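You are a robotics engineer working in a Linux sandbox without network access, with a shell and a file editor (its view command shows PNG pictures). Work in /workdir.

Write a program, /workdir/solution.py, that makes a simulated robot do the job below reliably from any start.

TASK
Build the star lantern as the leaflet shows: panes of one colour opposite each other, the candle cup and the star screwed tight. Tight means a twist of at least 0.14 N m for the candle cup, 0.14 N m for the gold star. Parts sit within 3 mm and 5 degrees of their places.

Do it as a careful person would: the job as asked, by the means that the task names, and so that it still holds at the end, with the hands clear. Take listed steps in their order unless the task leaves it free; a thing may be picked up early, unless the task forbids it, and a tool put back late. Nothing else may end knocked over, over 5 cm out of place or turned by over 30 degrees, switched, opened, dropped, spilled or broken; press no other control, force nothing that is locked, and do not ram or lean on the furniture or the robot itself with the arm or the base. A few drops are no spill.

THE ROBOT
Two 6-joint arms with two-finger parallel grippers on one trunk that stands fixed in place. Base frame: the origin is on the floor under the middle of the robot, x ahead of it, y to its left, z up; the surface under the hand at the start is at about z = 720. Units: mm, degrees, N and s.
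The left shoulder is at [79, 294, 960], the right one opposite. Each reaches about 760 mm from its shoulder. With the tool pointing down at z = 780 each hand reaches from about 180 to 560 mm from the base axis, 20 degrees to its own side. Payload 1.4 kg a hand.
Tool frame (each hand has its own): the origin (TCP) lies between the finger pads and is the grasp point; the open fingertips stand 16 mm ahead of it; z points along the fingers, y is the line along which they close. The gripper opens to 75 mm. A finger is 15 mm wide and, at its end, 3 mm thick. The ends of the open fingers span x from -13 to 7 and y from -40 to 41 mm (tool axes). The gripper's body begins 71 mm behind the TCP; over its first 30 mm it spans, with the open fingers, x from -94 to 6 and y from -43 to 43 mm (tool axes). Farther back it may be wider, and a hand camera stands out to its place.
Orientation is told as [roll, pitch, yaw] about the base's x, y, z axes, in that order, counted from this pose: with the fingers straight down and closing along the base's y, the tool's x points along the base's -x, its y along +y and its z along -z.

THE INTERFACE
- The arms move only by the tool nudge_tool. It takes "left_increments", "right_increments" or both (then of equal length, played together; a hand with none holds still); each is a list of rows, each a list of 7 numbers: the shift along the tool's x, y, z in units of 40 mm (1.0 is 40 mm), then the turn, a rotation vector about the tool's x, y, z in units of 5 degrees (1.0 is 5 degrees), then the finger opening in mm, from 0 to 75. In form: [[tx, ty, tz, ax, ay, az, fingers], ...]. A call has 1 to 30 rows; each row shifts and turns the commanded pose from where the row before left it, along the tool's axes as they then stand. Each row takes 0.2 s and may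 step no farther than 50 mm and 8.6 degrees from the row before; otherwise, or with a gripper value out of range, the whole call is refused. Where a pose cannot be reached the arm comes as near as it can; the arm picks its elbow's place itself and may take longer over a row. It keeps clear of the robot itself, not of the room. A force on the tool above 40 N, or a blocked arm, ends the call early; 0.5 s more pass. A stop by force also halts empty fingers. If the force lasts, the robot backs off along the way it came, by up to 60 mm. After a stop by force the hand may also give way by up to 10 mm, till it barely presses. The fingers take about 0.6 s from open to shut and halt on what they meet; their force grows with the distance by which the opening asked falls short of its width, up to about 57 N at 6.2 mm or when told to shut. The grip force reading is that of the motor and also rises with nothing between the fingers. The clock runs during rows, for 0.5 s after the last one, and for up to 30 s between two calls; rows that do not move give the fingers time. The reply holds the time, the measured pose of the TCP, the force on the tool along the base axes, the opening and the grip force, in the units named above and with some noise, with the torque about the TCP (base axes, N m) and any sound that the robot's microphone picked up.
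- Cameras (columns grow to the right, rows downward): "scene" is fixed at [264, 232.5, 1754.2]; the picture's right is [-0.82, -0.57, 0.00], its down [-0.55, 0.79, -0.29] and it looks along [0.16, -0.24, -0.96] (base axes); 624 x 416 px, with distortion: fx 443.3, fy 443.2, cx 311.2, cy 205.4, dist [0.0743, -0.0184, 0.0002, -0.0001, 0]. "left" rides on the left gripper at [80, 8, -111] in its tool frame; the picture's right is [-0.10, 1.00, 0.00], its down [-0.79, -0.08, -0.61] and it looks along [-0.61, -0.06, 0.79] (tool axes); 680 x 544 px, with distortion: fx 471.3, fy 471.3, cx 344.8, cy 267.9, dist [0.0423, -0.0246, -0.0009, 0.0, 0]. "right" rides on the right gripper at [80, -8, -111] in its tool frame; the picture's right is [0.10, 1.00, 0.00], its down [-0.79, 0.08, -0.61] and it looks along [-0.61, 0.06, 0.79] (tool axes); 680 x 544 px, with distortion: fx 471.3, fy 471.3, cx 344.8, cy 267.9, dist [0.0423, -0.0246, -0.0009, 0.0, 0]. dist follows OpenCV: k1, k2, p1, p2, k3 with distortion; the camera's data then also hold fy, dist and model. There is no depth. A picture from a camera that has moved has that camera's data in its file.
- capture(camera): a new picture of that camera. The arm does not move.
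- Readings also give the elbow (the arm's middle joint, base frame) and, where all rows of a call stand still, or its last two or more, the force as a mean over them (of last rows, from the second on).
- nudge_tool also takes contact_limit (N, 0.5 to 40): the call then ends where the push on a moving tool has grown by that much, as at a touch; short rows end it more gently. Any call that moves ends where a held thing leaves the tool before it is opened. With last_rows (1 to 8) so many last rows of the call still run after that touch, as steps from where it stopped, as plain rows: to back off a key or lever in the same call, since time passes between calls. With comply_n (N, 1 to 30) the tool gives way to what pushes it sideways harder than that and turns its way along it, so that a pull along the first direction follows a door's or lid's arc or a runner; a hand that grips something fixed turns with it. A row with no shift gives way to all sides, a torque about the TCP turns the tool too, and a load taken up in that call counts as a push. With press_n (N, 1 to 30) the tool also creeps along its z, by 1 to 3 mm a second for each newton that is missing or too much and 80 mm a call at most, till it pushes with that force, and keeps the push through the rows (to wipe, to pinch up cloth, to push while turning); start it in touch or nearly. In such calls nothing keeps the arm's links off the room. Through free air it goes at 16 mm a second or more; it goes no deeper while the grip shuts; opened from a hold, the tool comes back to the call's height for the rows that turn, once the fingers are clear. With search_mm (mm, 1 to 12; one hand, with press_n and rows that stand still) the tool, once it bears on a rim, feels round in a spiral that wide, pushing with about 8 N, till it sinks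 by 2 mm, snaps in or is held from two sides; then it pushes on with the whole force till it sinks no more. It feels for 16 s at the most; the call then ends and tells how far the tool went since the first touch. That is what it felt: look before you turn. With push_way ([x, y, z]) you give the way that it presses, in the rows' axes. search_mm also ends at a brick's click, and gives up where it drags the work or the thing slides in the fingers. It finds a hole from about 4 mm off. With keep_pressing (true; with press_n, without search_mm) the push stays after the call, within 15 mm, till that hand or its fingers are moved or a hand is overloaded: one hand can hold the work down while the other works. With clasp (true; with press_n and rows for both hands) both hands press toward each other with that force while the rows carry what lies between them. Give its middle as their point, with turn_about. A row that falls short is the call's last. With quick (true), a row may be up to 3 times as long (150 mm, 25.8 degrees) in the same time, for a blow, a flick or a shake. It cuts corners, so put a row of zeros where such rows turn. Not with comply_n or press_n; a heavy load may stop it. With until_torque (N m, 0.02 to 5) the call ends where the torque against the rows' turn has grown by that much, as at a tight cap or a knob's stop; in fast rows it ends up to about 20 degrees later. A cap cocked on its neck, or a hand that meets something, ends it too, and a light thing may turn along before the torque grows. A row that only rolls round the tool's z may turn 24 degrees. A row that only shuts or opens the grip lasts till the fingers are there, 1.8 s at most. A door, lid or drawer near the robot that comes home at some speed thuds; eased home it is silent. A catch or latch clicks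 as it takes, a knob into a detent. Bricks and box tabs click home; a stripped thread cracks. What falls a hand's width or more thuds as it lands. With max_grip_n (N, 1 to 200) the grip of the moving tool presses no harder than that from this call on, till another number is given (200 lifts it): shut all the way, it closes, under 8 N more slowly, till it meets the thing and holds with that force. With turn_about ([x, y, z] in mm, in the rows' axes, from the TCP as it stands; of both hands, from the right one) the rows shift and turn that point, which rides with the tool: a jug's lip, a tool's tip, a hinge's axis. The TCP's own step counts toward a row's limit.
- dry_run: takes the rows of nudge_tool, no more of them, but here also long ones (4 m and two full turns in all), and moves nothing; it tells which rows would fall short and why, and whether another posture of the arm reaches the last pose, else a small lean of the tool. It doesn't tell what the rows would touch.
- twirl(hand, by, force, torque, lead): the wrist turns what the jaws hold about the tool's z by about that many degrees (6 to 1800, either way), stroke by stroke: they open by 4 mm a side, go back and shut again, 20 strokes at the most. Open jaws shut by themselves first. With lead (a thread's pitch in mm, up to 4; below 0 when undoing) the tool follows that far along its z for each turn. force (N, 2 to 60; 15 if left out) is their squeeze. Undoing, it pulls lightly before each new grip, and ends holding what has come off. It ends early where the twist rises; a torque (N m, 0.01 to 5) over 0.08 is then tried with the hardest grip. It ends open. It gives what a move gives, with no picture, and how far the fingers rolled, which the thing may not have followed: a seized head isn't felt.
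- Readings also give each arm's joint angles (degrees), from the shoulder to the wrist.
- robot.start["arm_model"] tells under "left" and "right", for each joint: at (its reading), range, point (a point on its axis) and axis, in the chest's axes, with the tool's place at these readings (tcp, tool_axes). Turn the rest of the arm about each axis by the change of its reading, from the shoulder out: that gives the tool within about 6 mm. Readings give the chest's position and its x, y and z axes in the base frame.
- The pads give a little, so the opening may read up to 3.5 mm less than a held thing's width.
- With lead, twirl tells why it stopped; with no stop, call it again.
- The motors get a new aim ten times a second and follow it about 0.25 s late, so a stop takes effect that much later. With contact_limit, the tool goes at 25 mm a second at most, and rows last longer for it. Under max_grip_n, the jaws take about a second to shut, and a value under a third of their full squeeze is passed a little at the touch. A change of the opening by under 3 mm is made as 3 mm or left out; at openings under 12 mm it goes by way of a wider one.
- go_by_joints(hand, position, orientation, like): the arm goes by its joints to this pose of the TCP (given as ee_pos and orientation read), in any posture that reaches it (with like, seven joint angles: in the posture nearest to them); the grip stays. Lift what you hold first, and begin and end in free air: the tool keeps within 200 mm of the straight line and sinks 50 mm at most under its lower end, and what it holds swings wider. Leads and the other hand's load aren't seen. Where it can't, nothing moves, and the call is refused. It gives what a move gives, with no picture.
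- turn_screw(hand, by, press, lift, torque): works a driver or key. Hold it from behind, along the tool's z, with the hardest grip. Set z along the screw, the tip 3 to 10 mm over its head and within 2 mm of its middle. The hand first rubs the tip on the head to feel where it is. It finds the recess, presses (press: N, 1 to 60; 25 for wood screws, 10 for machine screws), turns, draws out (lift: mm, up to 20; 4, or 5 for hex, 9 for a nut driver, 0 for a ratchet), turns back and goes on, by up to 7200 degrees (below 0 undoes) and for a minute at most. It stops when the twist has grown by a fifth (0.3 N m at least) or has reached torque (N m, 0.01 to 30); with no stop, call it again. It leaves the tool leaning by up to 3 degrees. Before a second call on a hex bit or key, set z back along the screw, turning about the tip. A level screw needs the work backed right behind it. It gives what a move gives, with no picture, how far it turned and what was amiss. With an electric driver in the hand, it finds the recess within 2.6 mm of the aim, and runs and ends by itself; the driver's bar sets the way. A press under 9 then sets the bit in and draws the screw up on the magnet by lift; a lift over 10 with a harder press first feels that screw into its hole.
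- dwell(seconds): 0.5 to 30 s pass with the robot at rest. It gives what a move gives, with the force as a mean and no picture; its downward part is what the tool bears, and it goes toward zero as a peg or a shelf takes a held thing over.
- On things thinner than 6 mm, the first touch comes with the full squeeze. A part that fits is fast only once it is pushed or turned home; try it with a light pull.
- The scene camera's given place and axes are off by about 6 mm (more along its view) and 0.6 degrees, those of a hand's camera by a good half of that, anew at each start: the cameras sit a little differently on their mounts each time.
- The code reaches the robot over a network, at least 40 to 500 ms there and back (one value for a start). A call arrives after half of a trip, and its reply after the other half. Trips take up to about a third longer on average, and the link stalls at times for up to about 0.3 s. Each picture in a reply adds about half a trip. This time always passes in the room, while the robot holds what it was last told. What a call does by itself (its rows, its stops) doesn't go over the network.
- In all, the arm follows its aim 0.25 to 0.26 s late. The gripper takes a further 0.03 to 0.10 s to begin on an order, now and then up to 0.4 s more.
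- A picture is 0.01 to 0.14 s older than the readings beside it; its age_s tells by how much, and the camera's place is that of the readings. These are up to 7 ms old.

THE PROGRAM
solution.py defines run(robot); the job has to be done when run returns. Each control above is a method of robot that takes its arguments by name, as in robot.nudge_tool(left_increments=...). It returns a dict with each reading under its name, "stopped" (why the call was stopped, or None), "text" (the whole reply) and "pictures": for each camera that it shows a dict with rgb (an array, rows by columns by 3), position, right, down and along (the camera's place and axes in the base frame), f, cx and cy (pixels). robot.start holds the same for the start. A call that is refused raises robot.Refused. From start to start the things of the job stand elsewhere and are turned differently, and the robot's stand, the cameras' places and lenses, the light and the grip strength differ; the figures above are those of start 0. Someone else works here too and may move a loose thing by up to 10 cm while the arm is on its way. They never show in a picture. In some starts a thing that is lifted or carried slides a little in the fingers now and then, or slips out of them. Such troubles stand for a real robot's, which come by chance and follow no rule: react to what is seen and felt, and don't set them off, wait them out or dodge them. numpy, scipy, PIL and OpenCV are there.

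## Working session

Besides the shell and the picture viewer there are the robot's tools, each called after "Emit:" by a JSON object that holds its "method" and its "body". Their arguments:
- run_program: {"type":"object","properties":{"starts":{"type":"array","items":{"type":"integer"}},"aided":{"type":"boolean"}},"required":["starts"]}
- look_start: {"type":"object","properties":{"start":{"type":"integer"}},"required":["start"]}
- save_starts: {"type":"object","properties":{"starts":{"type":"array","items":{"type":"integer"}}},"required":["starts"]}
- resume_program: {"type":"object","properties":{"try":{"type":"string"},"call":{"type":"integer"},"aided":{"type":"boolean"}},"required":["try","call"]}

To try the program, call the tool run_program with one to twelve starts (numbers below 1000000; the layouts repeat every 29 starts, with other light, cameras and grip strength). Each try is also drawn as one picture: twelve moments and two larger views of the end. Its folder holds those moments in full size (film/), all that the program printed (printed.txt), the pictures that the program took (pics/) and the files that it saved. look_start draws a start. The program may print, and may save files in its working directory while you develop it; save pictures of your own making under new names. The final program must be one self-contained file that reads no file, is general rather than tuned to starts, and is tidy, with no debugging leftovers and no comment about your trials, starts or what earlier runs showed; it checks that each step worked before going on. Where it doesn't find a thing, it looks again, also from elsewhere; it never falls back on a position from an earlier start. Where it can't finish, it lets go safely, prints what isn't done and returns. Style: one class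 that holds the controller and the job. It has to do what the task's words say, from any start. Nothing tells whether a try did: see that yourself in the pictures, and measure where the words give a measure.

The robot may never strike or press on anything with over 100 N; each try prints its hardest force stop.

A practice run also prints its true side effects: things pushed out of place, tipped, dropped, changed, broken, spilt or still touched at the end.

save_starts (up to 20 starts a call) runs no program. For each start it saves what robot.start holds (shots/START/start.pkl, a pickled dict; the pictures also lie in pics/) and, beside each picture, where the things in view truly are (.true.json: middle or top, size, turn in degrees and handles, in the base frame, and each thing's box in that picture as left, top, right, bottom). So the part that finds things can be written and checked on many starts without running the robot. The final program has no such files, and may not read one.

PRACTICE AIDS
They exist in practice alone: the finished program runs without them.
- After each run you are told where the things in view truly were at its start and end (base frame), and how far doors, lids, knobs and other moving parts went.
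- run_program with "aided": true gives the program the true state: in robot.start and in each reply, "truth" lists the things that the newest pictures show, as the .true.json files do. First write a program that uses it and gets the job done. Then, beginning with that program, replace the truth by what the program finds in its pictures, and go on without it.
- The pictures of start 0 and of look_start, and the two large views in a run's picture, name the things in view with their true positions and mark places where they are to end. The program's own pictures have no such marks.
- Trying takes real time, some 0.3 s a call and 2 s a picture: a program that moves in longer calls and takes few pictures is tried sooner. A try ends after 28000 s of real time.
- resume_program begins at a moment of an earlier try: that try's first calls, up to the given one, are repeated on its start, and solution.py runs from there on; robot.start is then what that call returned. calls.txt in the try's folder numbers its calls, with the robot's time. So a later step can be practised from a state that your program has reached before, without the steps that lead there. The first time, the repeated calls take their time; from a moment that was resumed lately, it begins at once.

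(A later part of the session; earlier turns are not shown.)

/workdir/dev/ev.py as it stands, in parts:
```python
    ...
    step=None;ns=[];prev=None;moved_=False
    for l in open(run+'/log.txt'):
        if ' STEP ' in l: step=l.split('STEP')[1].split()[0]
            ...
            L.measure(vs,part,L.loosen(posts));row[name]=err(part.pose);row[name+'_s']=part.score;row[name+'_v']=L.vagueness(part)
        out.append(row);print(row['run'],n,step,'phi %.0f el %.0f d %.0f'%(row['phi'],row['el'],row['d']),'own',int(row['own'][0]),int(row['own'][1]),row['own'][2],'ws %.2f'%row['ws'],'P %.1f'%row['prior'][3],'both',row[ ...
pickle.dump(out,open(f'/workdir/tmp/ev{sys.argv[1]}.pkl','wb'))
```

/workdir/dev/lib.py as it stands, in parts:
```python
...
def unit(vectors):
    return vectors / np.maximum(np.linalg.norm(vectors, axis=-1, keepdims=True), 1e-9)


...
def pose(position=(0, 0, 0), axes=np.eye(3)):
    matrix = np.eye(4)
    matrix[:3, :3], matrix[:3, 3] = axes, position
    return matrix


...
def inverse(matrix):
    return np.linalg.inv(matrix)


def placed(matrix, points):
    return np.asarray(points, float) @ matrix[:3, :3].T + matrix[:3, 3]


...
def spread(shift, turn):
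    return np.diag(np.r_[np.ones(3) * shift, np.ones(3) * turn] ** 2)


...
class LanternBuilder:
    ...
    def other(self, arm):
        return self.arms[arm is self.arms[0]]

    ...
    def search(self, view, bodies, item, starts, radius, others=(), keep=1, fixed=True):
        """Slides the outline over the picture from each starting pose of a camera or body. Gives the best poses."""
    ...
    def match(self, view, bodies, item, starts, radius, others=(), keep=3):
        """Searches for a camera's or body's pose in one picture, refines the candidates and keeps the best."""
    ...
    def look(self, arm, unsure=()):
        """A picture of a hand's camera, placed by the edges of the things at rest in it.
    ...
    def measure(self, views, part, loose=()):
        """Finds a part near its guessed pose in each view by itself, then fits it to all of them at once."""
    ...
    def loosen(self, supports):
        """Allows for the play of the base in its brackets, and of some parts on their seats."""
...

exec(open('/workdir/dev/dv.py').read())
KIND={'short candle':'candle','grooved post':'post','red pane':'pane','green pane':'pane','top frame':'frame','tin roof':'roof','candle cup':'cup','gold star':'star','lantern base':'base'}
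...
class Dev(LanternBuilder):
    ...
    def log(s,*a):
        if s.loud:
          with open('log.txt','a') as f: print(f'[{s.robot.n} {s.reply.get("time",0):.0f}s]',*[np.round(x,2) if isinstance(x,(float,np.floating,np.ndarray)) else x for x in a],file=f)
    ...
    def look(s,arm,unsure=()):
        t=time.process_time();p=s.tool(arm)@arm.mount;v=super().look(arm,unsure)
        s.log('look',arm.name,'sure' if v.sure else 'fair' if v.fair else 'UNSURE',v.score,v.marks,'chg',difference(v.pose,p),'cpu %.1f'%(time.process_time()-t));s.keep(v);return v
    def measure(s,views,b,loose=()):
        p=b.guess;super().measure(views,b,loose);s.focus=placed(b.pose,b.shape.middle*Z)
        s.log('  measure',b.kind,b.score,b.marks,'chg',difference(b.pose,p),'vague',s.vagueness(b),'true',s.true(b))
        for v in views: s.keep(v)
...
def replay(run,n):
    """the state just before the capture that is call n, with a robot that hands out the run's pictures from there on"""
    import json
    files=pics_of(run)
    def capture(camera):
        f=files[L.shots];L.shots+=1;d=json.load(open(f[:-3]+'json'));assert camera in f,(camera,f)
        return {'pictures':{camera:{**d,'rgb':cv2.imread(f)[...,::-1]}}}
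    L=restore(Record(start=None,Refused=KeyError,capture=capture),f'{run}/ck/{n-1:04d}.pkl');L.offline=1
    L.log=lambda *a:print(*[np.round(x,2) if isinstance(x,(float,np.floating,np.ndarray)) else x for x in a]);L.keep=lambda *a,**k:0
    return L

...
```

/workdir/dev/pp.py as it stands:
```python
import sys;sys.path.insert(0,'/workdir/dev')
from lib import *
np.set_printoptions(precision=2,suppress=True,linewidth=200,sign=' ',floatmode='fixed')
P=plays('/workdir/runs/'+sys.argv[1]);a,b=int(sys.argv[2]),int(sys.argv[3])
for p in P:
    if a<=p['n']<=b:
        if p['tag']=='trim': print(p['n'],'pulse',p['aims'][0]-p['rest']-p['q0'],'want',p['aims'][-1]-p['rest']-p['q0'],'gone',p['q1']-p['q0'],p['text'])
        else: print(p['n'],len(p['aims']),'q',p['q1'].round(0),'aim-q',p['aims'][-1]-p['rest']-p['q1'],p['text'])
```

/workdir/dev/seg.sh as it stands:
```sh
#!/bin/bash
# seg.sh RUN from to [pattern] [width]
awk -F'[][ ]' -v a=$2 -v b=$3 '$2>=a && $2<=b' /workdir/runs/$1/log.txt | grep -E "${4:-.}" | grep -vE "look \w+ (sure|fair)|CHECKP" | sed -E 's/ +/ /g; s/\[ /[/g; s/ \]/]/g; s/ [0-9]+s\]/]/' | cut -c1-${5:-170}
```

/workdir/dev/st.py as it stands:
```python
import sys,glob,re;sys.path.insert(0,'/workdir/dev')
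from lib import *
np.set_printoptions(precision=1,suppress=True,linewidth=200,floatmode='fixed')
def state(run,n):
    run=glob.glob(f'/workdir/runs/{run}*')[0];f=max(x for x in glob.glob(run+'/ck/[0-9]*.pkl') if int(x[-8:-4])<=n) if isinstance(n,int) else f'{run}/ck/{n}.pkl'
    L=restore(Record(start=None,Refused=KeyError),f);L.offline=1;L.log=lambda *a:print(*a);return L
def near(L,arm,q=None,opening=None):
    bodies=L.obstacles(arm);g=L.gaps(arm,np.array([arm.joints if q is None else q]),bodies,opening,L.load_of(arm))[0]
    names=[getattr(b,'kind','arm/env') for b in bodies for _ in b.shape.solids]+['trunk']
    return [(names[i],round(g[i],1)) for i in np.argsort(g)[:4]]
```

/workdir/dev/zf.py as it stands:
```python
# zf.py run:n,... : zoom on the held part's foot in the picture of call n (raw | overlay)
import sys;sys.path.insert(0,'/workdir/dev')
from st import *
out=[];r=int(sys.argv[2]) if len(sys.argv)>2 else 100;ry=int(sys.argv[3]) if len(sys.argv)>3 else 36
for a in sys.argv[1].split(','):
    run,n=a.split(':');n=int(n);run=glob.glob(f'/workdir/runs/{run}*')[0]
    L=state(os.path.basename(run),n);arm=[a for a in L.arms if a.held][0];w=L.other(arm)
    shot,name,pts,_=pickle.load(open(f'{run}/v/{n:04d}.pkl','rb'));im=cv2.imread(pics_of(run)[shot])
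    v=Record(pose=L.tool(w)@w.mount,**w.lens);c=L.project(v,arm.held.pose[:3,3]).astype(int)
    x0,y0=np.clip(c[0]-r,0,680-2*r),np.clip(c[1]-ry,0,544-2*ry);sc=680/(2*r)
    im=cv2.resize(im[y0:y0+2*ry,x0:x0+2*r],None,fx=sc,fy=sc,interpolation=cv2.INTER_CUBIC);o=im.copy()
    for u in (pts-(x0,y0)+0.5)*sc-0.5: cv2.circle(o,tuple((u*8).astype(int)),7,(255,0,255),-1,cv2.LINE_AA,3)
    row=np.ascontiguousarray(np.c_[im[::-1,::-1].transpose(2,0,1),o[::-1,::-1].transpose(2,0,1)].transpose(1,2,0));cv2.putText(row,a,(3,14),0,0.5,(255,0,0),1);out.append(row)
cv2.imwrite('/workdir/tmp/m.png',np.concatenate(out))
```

View /workdir/tmp/m.png

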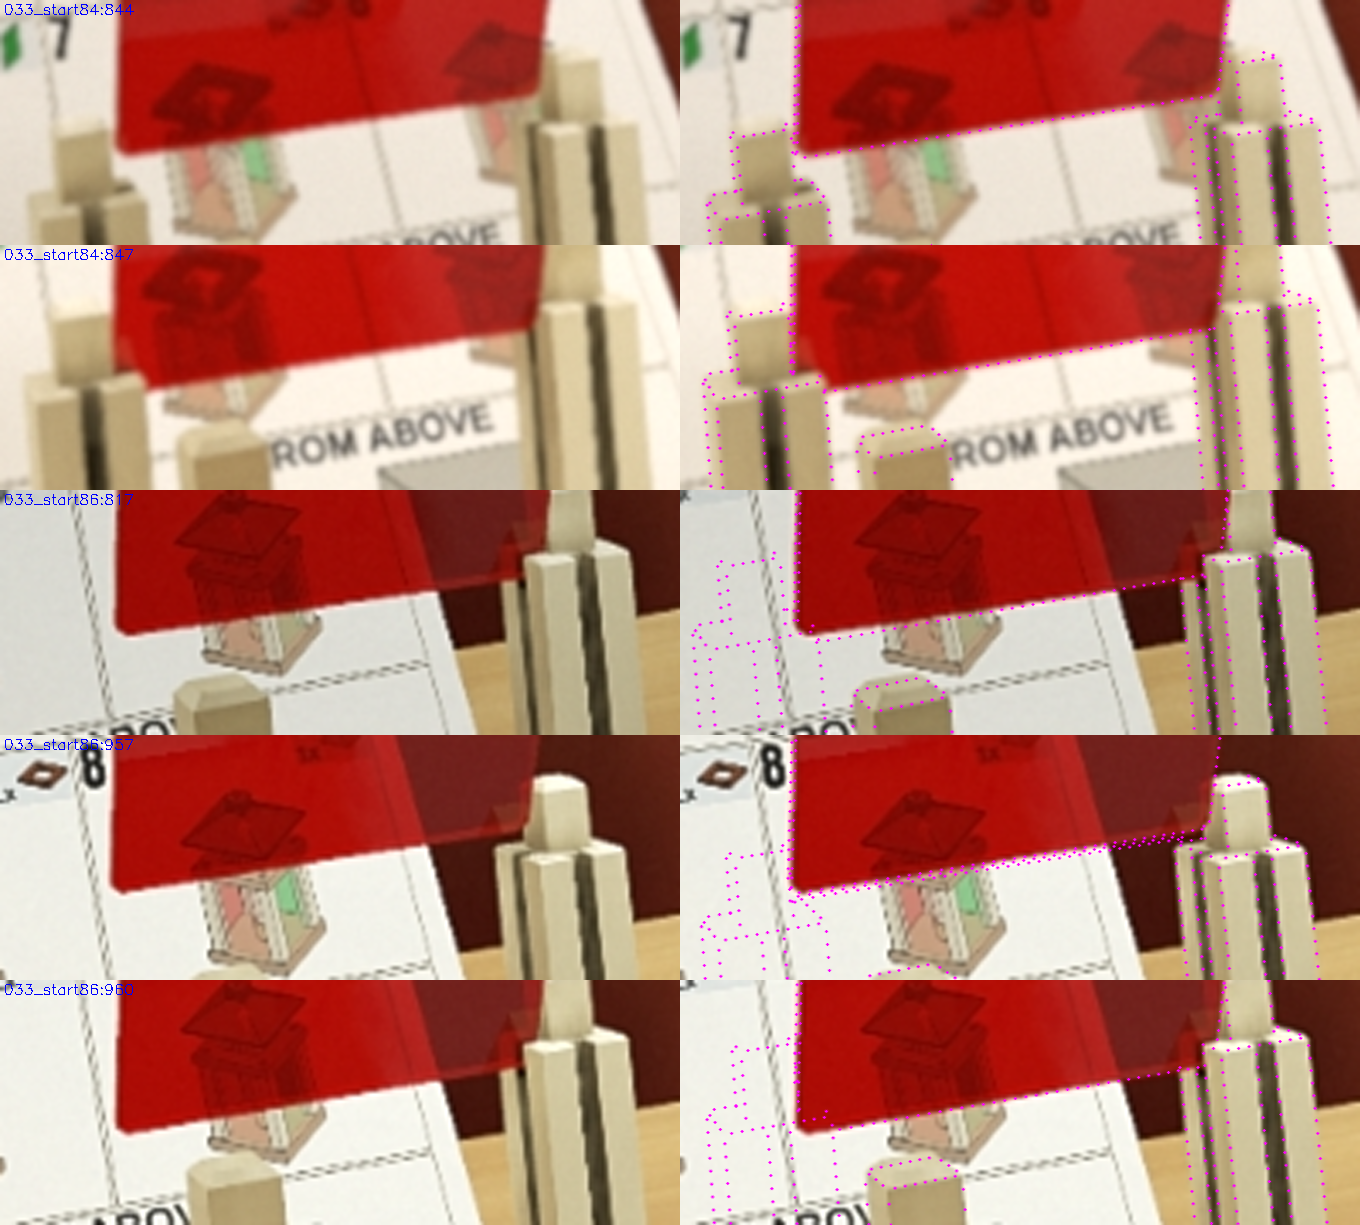

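```bash
cd /workdir; cat > tmp/e3.py <<'E'
import sys,re,glob;sys.path.insert(0,'/workdir/dev')
from lib import *
np.set_printoptions(precision=1,suppress=True,linewidth=200,sign=' ',floatmode='fixed')
for run in sorted(glob.glob('/workdir/runs/03[23]_*')):
    step=None;obs=None;lean=0;cases=[]
    for l in open(run+'/log.txt'):
        if ' STEP ' in l: step=l.split('STEP')[1].split()[0]
        m=re.search(r'lean(\d+)',l)
        if m: lean=int(m[1])
        m=re.match(r'\[(\d+) .* measure pane',l)
        if m and 'tipped' not in (obs or ()): pass
        m=re.match(r'\[(\d+) .* SWUNG',l)
        if m: sw=int(m[1])
        m=re.match(r'\[(\d+) .* SEAT pane ([\d.]+)',l)
        if m and step=='8' and lean: cases.append((sw+1,lean,float(m[2])))
    for n,lean,sc in cases:
        if not os.path.exists(f'{run}/ck/{n-1:04d}.pkl'): print(run[-11:],n,lean,'no look');continue
        L=replay(run,n);L.log=lambda *a:0
        arms=[a for a in L.arms if a.held]
        if not arms: print(run[-11:],n,'not held');continue
        arm=arms[0];part=arm.held;w=L.other(arm)
        posts=sorted([p for p in L.posts if np.linalg.norm((p.pose-part.pose)[:2,3])<65],key=lambda p:p.pose[1,3])
        v=L.look(w,posts);part.guess,part.spread=part.pose,spread(1.5,0.3)
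        L.measure([v],part,L.loosen([]));s=''
        for p in posts:
            up=p.guess=L.base.pose@p.seat;p.pose=up;p.spread=spread(0.3,(2,2,1.5));L.measure([v],p)
            top=placed(p.pose,142*Z);loc=placed(inverse(part.pose),top);hor=(top-part.pose[:3,3])[:2]
            s+=f' | s{p.score:.2f} {p.marks} mv{(top-placed(up,142*Z))[:2]} lap {54-abs(loc[0]):.1f} acr {hor@unit(np.cross(Z,part.pose[:3,0]))[:2]:.1f}'
        eye=placed(inverse(part.pose),v.pose[:3,3])-(0,0,63)
        print(run[-11:],n,lean,'seat',sc,'phi %.0f'%np.degrees(np.arctan2(abs(eye[1]),abs(eye[0]))),'p%.2f'%part.score,s,flush=True)
E
python tmp/e3.py
```

```text
032_start29 734 8 seat 0.8 phi 11 p0.78  | s0.70 134 mv[ 1.8 -4.4] lap -1.5 acr -0.4 | s0.72 92 mv[ 0.6  1.1] lap 4.0 acr 1.2
032_start30 605 20 seat 0.66 phi 87 p0.81  | s0.63 153 mv[-1.5  0.2] lap 4.4 acr 1.9 | s0.59 126 mv[-1.2  1.0] lap 2.9 acr 1.4
032_start31 686 8 seat 0.51 phi 87 p0.85  | s0.82 141 mv[-2.1 -0.3] lap 3.9 acr -1.9 | s0.62 125 mv[-2.2  0.1] lap 3.6 acr -1.6
032_start32 588 8 seat 0.52 phi 76 p0.91  | s0.69 62 mv[-3.8 -1.5] lap 3.8 acr 1.7 | s0.84 135 mv[ 1.7  0.2] lap 2.4 acr -2.0
032_start33 656 20 seat 0.49 phi 21 p0.88  | s0.84 163 mv[-0.8 -0.3] lap 4.5 acr 1.2 | s0.75 102 mv[ 0.2 -0.4] lap 3.7 acr 0.0
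032_start39 1432 32 seat 0.74 phi 86 p0.80  | s0.73 160 mv[ 0.1  0.7] lap 3.5 acr 1.3 | s0.82 128 mv[ 0.1  0.5] lap 4.7 acr -0.1
032_start40 648 20 seat 0.62 phi 68 p0.72  | s0.84 161 mv[-1.6  0.6] lap 4.1 acr 1.5 | s0.80 100 mv[-2.3  0.4] lap 4.0 acr 2.1
032_start50 801 24 seat 0.64 phi 84 p0.81  | s0.65 156 mv[-3.9  0.3] lap 3.9 acr 4.0 | s0.68 103 mv[-3.8 -0.9] lap 5.2 acr 2.7
032_start55 654 24 seat 0.66 phi 68 p0.72  | s0.84 157 mv[-0.9  0.6] lap 3.9 acr 2.6 | s0.83 97 mv[-1.2  1.0] lap 3.6 acr 3.3
032_start57 846 24 seat 0.67 phi 69 p0.72  | s0.78 169 mv[-0.5  0.1] lap 4.4 acr 1.3 | s0.79 100 mv[-1.6  0.8] lap 3.0 acr 2.5
033_start58 404 8 seat 0.53 phi 86 p0.82  | s0.70 147 mv[-0.7  0.3] lap 2.8 acr 0.8 | s0.60 112 mv[-2.0  0.7] lap 4.8 acr 1.4
033_start59 581 20 seat 0.63 phi 87 p0.76  | s0.64 145 mv[-0.7 -1.1] lap 0.8 acr 2.7 | s0.64 112 mv[-0.5  0.8] lap 5.3 acr 2.1
033_start60 689 8 seat 0.5 phi 86 p0.84  | s0.61 106 mv[-2.0 -0.6] lap 4.2 acr -2.7 | s0.59 138 mv[ 0.6  0.2] lap 2.9 acr -1.2
033_start61 430 8 seat 0.53 phi 76 p0.90  | s0.75 64 mv[-3.4 -1.9] lap 4.6 acr 1.7 | s0.85 125 mv[ 0.5 -0.8] lap 2.2 acr -0.4
033_start62 489 20 seat 0.65 phi 69 p0.75  | s0.84 157 mv[-0.7  0.6] lap 3.5 acr 0.7 | s0.80 97 mv[-2.7  1.5] lap 3.7 acr 2.4
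033_start67 609 8 seat 0.5 phi 71 p0.81  | s0.74 150 mv[-0.9 -0.4] lap 3.8 acr 1.7 | s0.77 97 mv[ 0.5  0.2] lap 3.7 acr 0.8
033_start68 491 36 seat 0.76 phi 85 p0.85  | s0.67 135 mv[-2.0  0.4] lap 4.2 acr 3.0 | s0.72 98 mv[-1.4 -1.0] lap 5.1 acr 2.5
033_start83 421 32 seat 0.65 phi 17 p0.88  | s0.88 158 mv[ 0.1 -2.6] lap 3.7 acr 0.6 | s0.79 98 mv[-0.4 -1.4] lap 3.2 acr 0.2
033_start84 847 24 seat 0.05 phi 69 p0.73  | s0.79 172 mv[ 0.5 -0.7] lap 0.3 acr -0.3 | s0.76 101 mv[-3.4  2.5] lap 4.5 acr 2.7
033_start86 817 24 seat 0.28 phi 67 p0.62  | s0.81 162 mv[-1.8 -0.8] lap 3.9 acr 0.7 | s0.14 98 mv[ 0.1  0.1] lap 3.2 acr -0.8
033_start86 960 24 seat 0.3 phi 67 p0.72  | s0.81 162 mv[-1.5  1.2] lap 3.7 acr 2.3 | s0.19 98 mv[ 0.4 -0.1] lap 5.7 acr -0.3
```

```bash
cd /workdir; dev/seg.sh 033_start86 720 790 "obs|off|SHORT|STOP|SOUND" 190; python dev/zf.py 033_start86:769,033_start86:772,033_start86:776 130 60 || ls runs/033_start86/v | sed -n '/076/,/079/p' | tr '\n' ' '
```

```text
[720] off SWUNG1 [0.93 0.91 0.35 -0.46 -0.89 0.28] F [-2.5 -1.1 2.9] aim-q [0. 2.63 -0.34 0.54 -0. 0.06] w 2.1
[720] off IN False [0.93 0.91 0.35 -0.46 -0.89 0.28] F [-2.5 -1.1 2.9] aim-q [0. 2.63 -0.34 0.54 -0. 0.06] w 2.1
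[724] obs [4.13 1.24 15.2 -0.47 -1.77 0.26] base [0.05 -0.19 0.64] [-0.22 -0.24 1.18] [-0.17 -0.1 -0.16]
[735] obs [3.68 0.44 8.92 0.11 -0.89 -0.04] base [0.06 -0.24 0.56] [-0.2 0.23 -0.03] [-0.23 -0.11 0.68]
[747] obs [0.47 -1.19 7.54 1.33 -2. 0.28] base [0.12 -0.27 0.65] [-0.18 -0.09 -0.26] [-0.11 -0.12 0.53]
[759] obs [4.19 0.98 8.59 -0.45 -1.72 -0.59] base [0.12 -0.4 0.55] [-0.25 0.3 -0.28] [-0.19 -0.12 0.61]
[770] obs [0.57 0.14 6.14 -1.03 -1.18 0.29] base [0.09 -0.52 0.45] [-0.08 0.07 -0.08] [-0.2 -0.11 0.62]
[771] off SWUNG1 [-0.59 0.33 -5.67 -1.15 -0.05 0.06] F [-2.3 -0.3 1.6] aim-q [0. 1.95 0.1 -0.06 -0. 0.] w 2.1
[773] obs [-2.73 1.36 -5.19 -2.12 -0.09 2.57] base [0.15 -0.34 0.62] [-0.09 -0.05 0.03] [0.18 -0.16 0.72]
[773] off IN False [-2.73 1.36 -5.19 -2.12 -0.09 2.57] F [-2.3 -0.3 1.6] aim-q [0. 1.95 0.1 -0.06 -0. 0.01] w 2.1
[784] obs [-1.63 1.58 25.5 -0.55 0.41 0.23] base [0.31 -0.94 0.33] [0.01 -0. -0.08] [-0.04 0.04 0.4]
0769.pkl 0770.pkl 0772.pkl 0773.pkl 0780.pkl 0783.pkl 0784.pkl 0794.pkl Traceback (most recent call last):
  File "/workdir/dev/zf.py", line 8, in <module>
    shot,name,pts,_=pickle.load(open(f'{run}/v/{n:04d}.pkl','rb'));im=cv2.imread(pics_of(run)[shot])
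                                ~~~~^^^^^^^^^^^^^^^^^^^^^^^^^^^^^
FileNotFoundError: [Errno 2] No such file or directory: '/workdir/runs/033_start86/v/0776.pkl'
```

```bash
cd /workdir; python dev/zf.py 033_start86:769,033_start86:772,033_start86:783 130 70; python dev/pp.py 033_start86 770 780 | cut -c1-160
```

```text
770 8 q [  5.00  49.00 -38.00 -42.00  59.00  80.00] aim-q [ 0.00  1.95  0.10 -0.05  0.00  0.00] 
773 2 q [  5.00  49.00 -38.00 -42.00  59.00  80.00] aim-q [ 0.00  0.00  0.11 -0.02  0.00  0.00] 
774 6 q [  5.00  49.00 -42.00 -39.00  59.00  80.00] aim-q [ 0.00 -0.34  0.95 -0.78 -0.00  0.00] 
775 2 q [  5.00  49.00 -43.00 -39.00  59.00  80.00] aim-q [-0.02 -0.03  0.38 -0.01  0.00  0.01] 
776 8 q [  5.00  51.00 -50.00 -33.00  59.00  80.00] aim-q [ 0.00 -0.70  0.94 -0.88 -0.00 -0.01] 
778 7 q [  5.00  47.00 -41.00 -41.00  59.00  76.00] aim-q [-0.07 -0.26  0.23 -0.38  0.50 -0.15] 
```

View /workdir/tmp/m.png

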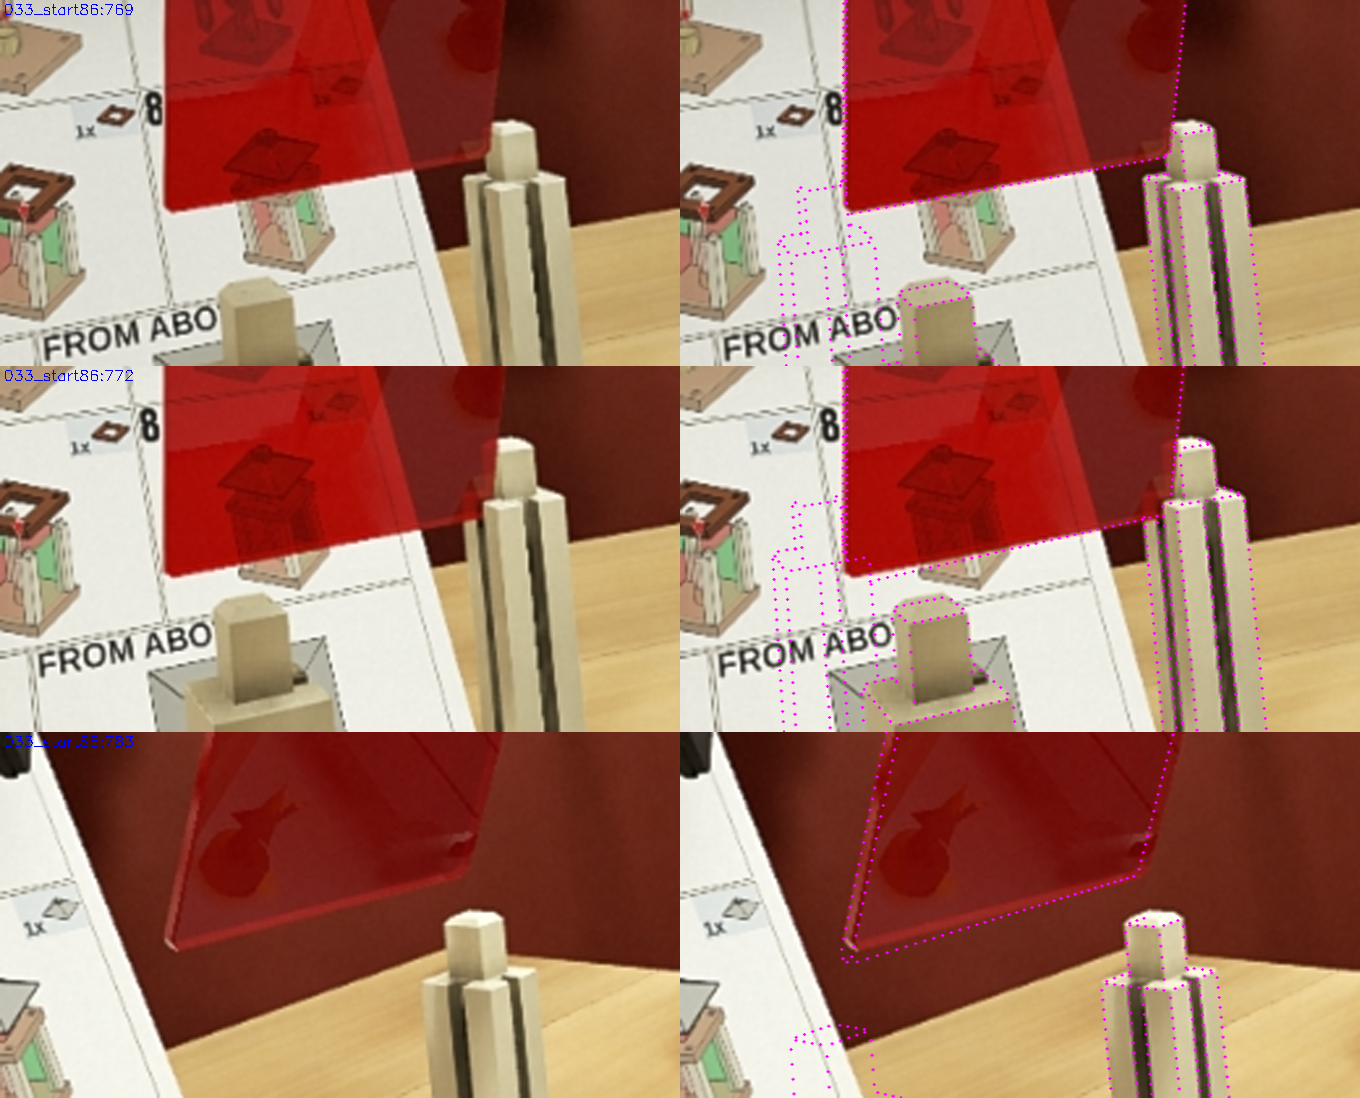

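```bash
cd /workdir; dev/seg.sh 033_start86 614 724 "obs|off|SHORT|STOP|SOUND|trim" 150; ls runs/033_start86/v | sed -n '/061/,/076/p' | tr '\n' ' '
```

```text
[626] trim True 8 [1.11 -2.63 0.34 -0.17 0.04 -0.41] -> [-0.18 -0.41 -0.07 -0.25 0.14 -0.12]
[628] obs [2.33 0.31 18.68 0.38 -1.99 0.08] base [0.23 -0.02 0.46] [-0.07 0.09 0.98] [-0.14 0.11 0.04]
[632] obs [2.5 0.15 18.86 0.28 -2.1 0.11] base [0.19 0. 0.56] [-0.04 -0.2 1.32] [-0.2 -0.04 -0.34]
[636] trim True 2 [-1.4 0.16 -3.41 0.06 0.38 -0.07] -> [-0.21 0.26 -0.7 0.09 0.09 -0.07]
[638] obs [2.33 -0.01 18.61 0.17 -1.82 0.13] base [0.18 0.03 0.62] [-0.02 -0.2 1.38] [-0.18 -0.07 -0.35]
[639] off SWUNG1 [3.03 0.05 12.48 0.13 -1.48 0.11] F [-2.5 -1. 1.6] aim-q [0. 2.4 -0.1 0.37 -0. 0.] w 2.1
[641] obs [3.54 0.07 13.22 0.08 -1.6 0.1] base [0.09 0. 0.68] [-0.04 -0.33 1.34] [-0.22 -0.09 -0.33]
[650] trim False 8 [-3.29 0.11 -7.38 -0.01 1.02 0.09] -> [3.53 -0.02 5.34 -0.05 -0.77 0.34]
[652] obs [-3.28 0.37 0.69 0.13 0.18 -0.31] base [0.17 -0.13 0.74] [-0.23 -0.23 1.18] [-0.1 -0.02 -0.19]
[654] SHORT right [0.08 0.41 -2. 0.41 -0.08 0.06] goal [4.77 48.6 -39.89 -40.07 60.28 81.42] time: 1131.0
[662] trim False 8 [-6.28 -1.11 -8.96 -0.02 1.24 -0.07] -> [-0.09 -0.55 0.5 -1.21 -1.61 0.76]
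[664] obs [1.01 0.73 6.93 1.28 0.98 -0.9] base [0.18 -0.24 0.75] [-0.29 -0.23 1.24] [-0.1 -0.09 -0.23]
[674] trim False 8 [-1.54 1.26 -1.35 0.13 0.18 0.2] -> [-1.69 -0.34 -2.03 0.29 0.67 -0.25]
[676] obs [2.41 0.18 8.27 -0.24 -1.34 0.26] base [0.05 -0.1 0.72] [-0.12 -0.21 1.27] [-0.16 -0.12 -0.19]
[678] trim True 1 [-1.64 -0.29 -1.83 0.29 0.73 -0.34] -> [0.02 -0.1 -0.8 0.16 0.08 -0.02]
[680] obs [0.8 0.14 7.62 -0.09 -0.7 -0.] base [0.06 -0.04 0.75] [-0.11 -0.27 1.27] [-0.14 -0.09 -0.09]
[681] off SWUNG1 [2.55 0.31 0.59 -0.09 -0.45 -0.19] F [1.7 -0.4 3.2] aim-q [0. 2.47 -0.06 0.67 -0. 0.09] w 2.1
[681] off IN False [2.55 0.31 0.59 -0.09 -0.45 -0.19] F [1.7 -0.4 3.2] aim-q [0. 2.47 -0.06 0.67 -0. 0.09] w 2.1
[683] SHORT right [-0. -0.2 -2.15 0.39 0. 0.] goal [4.91 49.35 -41.65 -39.11 60.06 81.03] time: 1162.9
[685] obs [8.15 1.43 24.83 0.08 -2.07 -0.2] base [0.12 -0.11 0.64] [-0.13 -0.22 1.21] [-0.17 -0.12 -0.24]
[695] trim False 8 [-1.42 -2.18 -5.38 -0.18 0.58 -0.16] -> [-1.75 -0.33 -2.78 -0.31 -0.08 0.28]
[697] obs [3.88 -0.23 9.29 0.36 -0.94 -0.34] base [0.12 -0.11 0.65] [-0.14 -0.22 1.25] [-0.16 -0.09 -0.19]
[706] trim False 8 [-3.08 0.49 -2.87 -0.28 0.3 0.37] -> [-0.17 -0.67 -2.91 -0.08 0.7 -0.25]
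[708] obs [0.84 1.95 9.54 0.17 -1.31 0.37] base [0.21 -0.27 0.71] [-0.7 -0.06 1.2] [-0.11 -0.11 -0.22]
[717] trim False 8 [0.22 -1.95 -3.39 -0.1 0.75 -0.61] -> [0.23 -1.25 -1.21 0.46 0.67 -0.45]
[719] obs [0.6 0.61 7.39 -0.44 -1.31 0.41] base [0.16 -0.25 0.67] [-0.48 -0.14 1.2] [-0.13 -0.1 -0.15]
[720] off SWUNG1 [0.93 0.91 0.35 -0.46 -0.89 0.28] F [-2.5 -1.1 2.9] aim-q [0. 2.63 -0.34 0.54 -0. 0.06] w 2.1
[720] off IN False [0.93 0.91 0.35 -0.46 -0.89 0.28] F [-2.5 -1.1 2.9] aim-q [0. 2.63 -0.34 0.54 -0. 0.06] w 2.1
[724] obs [4.13 1.24 15.2 -0.47 -1.77 0.26] base [0.05 -0.19 0.64] [-0.22 -0.24 1.18] [-0.17 -0.1 -0.16]
0061.pkl 0064.pkl 0065.pkl 0074.pkl 0075.pkl 0084.pkl 0085.pkl 0095.pkl 0102.pkl 0106.pkl 0107.pkl 0116.pkl 0120.pkl 0127.pkl 0131.pkl 0135.pkl 0136.pkl 0142.pkl 0143.pkl 0147.pkl 0148.pkl 0159.pkl 0160.pkl 0165.pkl 0166.pkl 0175.pkl 0176.pkl 0186.pkl 0193.pkl 0196.pkl 0200.pkl 0201.pkl 0206.pkl 0207.pkl 0208.pkl 0209.pkl 0217.pkl 0218.pkl 0223.pkl 0224.pkl 0228.pkl 0229.pkl 0232.pkl 0233.pkl 0240.pkl 0241.pkl 0245.pkl 0246.pkl 0249.pkl 0250.pkl 0259.pkl 0260.pkl 0264.pkl 0265.pkl 0272.pkl 0275.pkl 0276.pkl 0281.pkl 0282.pkl 0283.pkl 0284.pkl 0288.pkl 0289.pkl 0292.pkl 0293.pkl 0298.pkl 0299.pkl 0303.pkl 0304.pkl 0307.pkl 0308.pkl 0311.pkl 0312.pkl 0316.pkl 0317.pkl 0324.pkl 0327.pkl 0328.pkl 0334.pkl 0335.pkl 0336.pkl 0337.pkl 0345.pkl 0346.pkl 0350.pkl 0351.pkl 0354.pkl 0355.pkl 0359.pkl 0360.pkl 0364.pkl 0365.pkl 0368.pkl 0369.pkl 0373.pkl 0374.pkl 0381.pkl 0382.pkl 0386.pkl 0387.pkl 0397.pkl 0401.pkl 0402.pkl 0407.pkl 0408.pkl 0409.pkl 0410.pkl 0421.pkl 0422.pkl 0431.pkl 0437.pkl 0441.pkl 0442.pkl 0451.pkl 0456.pkl 0463.pkl 0467.pkl 0471.pkl 0472.pkl 0476.pkl 0477.pkl 0478.pkl 0479.pkl 0483.pkl 0484.pkl 0494.pkl 0495.pkl 0499.pkl 0509.pkl 0516.pkl 0521.pkl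 0525.pkl 0526.pkl 0532.pkl 0533.pkl 0534.pkl 0535.pkl 0537.pkl 0538.pkl 0548.pkl 0549.pkl 0553.pkl 0554.pkl 0558.pkl 0559.pkl 0562.pkl 0563.pkl 0571.pkl 0572.pkl 0580.pkl 0581.pkl 0589.pkl 0600.pkl 0607.pkl 0611.pkl 0615.pkl 0616.pkl 0627.pkl 0628.pkl 0631.pkl 0632.pkl 0637.pkl 0638.pkl 0640.pkl 0641.pkl 0651.pkl 0652.pkl 0663.pkl 0664.pkl 0675.pkl 0676.pkl 0679.pkl 0680.pkl 0684.pkl 0685.pkl 0696.pkl 0697.pkl 0707.pkl 0708.pkl 0718.pkl 0719.pkl 0723.pkl 0724.pkl 0734.pkl 0735.pkl 0746.pkl 0747.pkl 0758.pkl 0759.pkl 0769.pkl 
```

```bash
cd /workdir; python dev/sv.py 033_start86 -640,-651,-663,-675,-679,-684,-696,-718 170 340 4;python dev/pp.py 033_start86 641 663 | cut -c1-190
```

```text
642 pulse [ 0.00  2.19  1.89  0.00  0.00 -1.16] want [ 0.00  0.32  0.42  0.01  0.00 -0.36] gone [-0.06 -0.01  0.53 -0.21  0.00 -0.26] 
643 pulse [ 0.94  2.43  0.00  0.00  0.00 -1.14] want [ 0.10  0.28  0.00  0.00  0.00 -0.30] gone [ 0.06 -0.05  0.33 -0.19  0.00 -0.47] 
644 pulse [ 0.00  0.00  0.00  0.00  0.00  1.21] want [ 0.00 -0.00 -0.00 -0.00 -0.00  0.22] gone [ 0.00  0.01  0.00 -0.12  0.00  0.03] 
645 pulse [ 0.00  0.00  0.00  0.00  0.00 -0.72] want [ 0.00  0.00  0.00  0.00  0.00 -0.03] gone [ 0.00  0.01 -0.16 -0.07  0.00  0.00] 
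646 pulse [ 0.00  0.00  1.67  0.00  0.00  0.00] want [ 0.00  0.00  0.28  0.00  0.00 -0.00] gone [ 0.03  0.00 -0.03 -0.02  0.00  0.00] 
647 pulse [ 0.00  0.00  1.94  0.00  0.00  0.00] want [ 0.00  0.00  0.31  0.00  0.00 -0.00] gone [ 0.00  0.00 -0.00  0.00  0.00  0.00] 
648 pulse [ 0.00  0.00  2.17  0.00  0.00  0.00] want [ 0.00  0.00  0.31  0.00  0.00 -0.00] gone [ 0.00 -0.04  0.00  0.00  0.00  0.00] 
649 pulse [ 0.00  0.00  2.41  0.00  0.00  0.00] want [ 0.00  0.00  0.32  0.00  0.00 -0.00] gone [ 0.02 -0.00  1.37 -0.21  0.00 -0.03] 
653 5 q [  5.00  49.00 -42.00 -40.00  60.00  81.00] aim-q [-0.08 -0.41  2.00 -0.42  0.08 -0.06] 
654 pulse [ 0.00  0.00  2.81  0.00  0.00 -1.82] want [ 0.00  0.00  0.88  0.01  0.00 -0.88] gone [ 0.05 -0.04 -0.12  0.12  0.00 -0.80] 
655 pulse [ 0.00  2.78  2.74  0.00  0.00 -1.34] want [ 0.00  0.32  0.59  0.01  0.00 -0.45] gone [ 0.00  1.37 -2.99  0.91  0.01 -0.47] 
656 pulse [ 0.00  0.00  3.57  2.02  0.00 -1.54] want [ 0.00  0.00  1.06  0.75  0.01 -0.63] gone [ 0.00  0.00  0.70  0.41  0.00 -0.71] 
657 pulse [ 0.00  0.00  3.23  0.00  0.00  0.00] want [ 0.00  0.00  0.72  0.01  0.00 -0.00] gone [ 0.00 -0.05  2.01 -1.23  0.18  0.03] 
658 pulse [-1.18 -2.88  2.51  0.00  0.00  0.00] want [-0.13 -0.63  0.34 -0.00 -0.00  0.00] gone [-0.50 -0.36  0.15 -0.05  0.00  0.03] 
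659 pulse [ 1.04  0.00  0.00  0.00  2.20 -1.10] want [ 0.16  0.00  0.00  0.00  0.49 -0.29] gone [ 0.06 -0.01 -0.05  0.06  0.78  0.00] 
660 pulse [ 0.00  0.00  0.00  0.00  0.00 -1.18] want [ 0.00  0.00  0.00  0.00  0.00 -0.19] gone [ 0.00  0.00 -0.01  0.00  0.02 -0.35] 
661 pulse [ 0.00  0.00  0.00  0.00  0.00  1.26] want [ 0.00 -0.00 -0.00 -0.00 -0.00  0.13] gone [ 0.00 -0.00  0.00 -0.06  0.00  0.00] 
```

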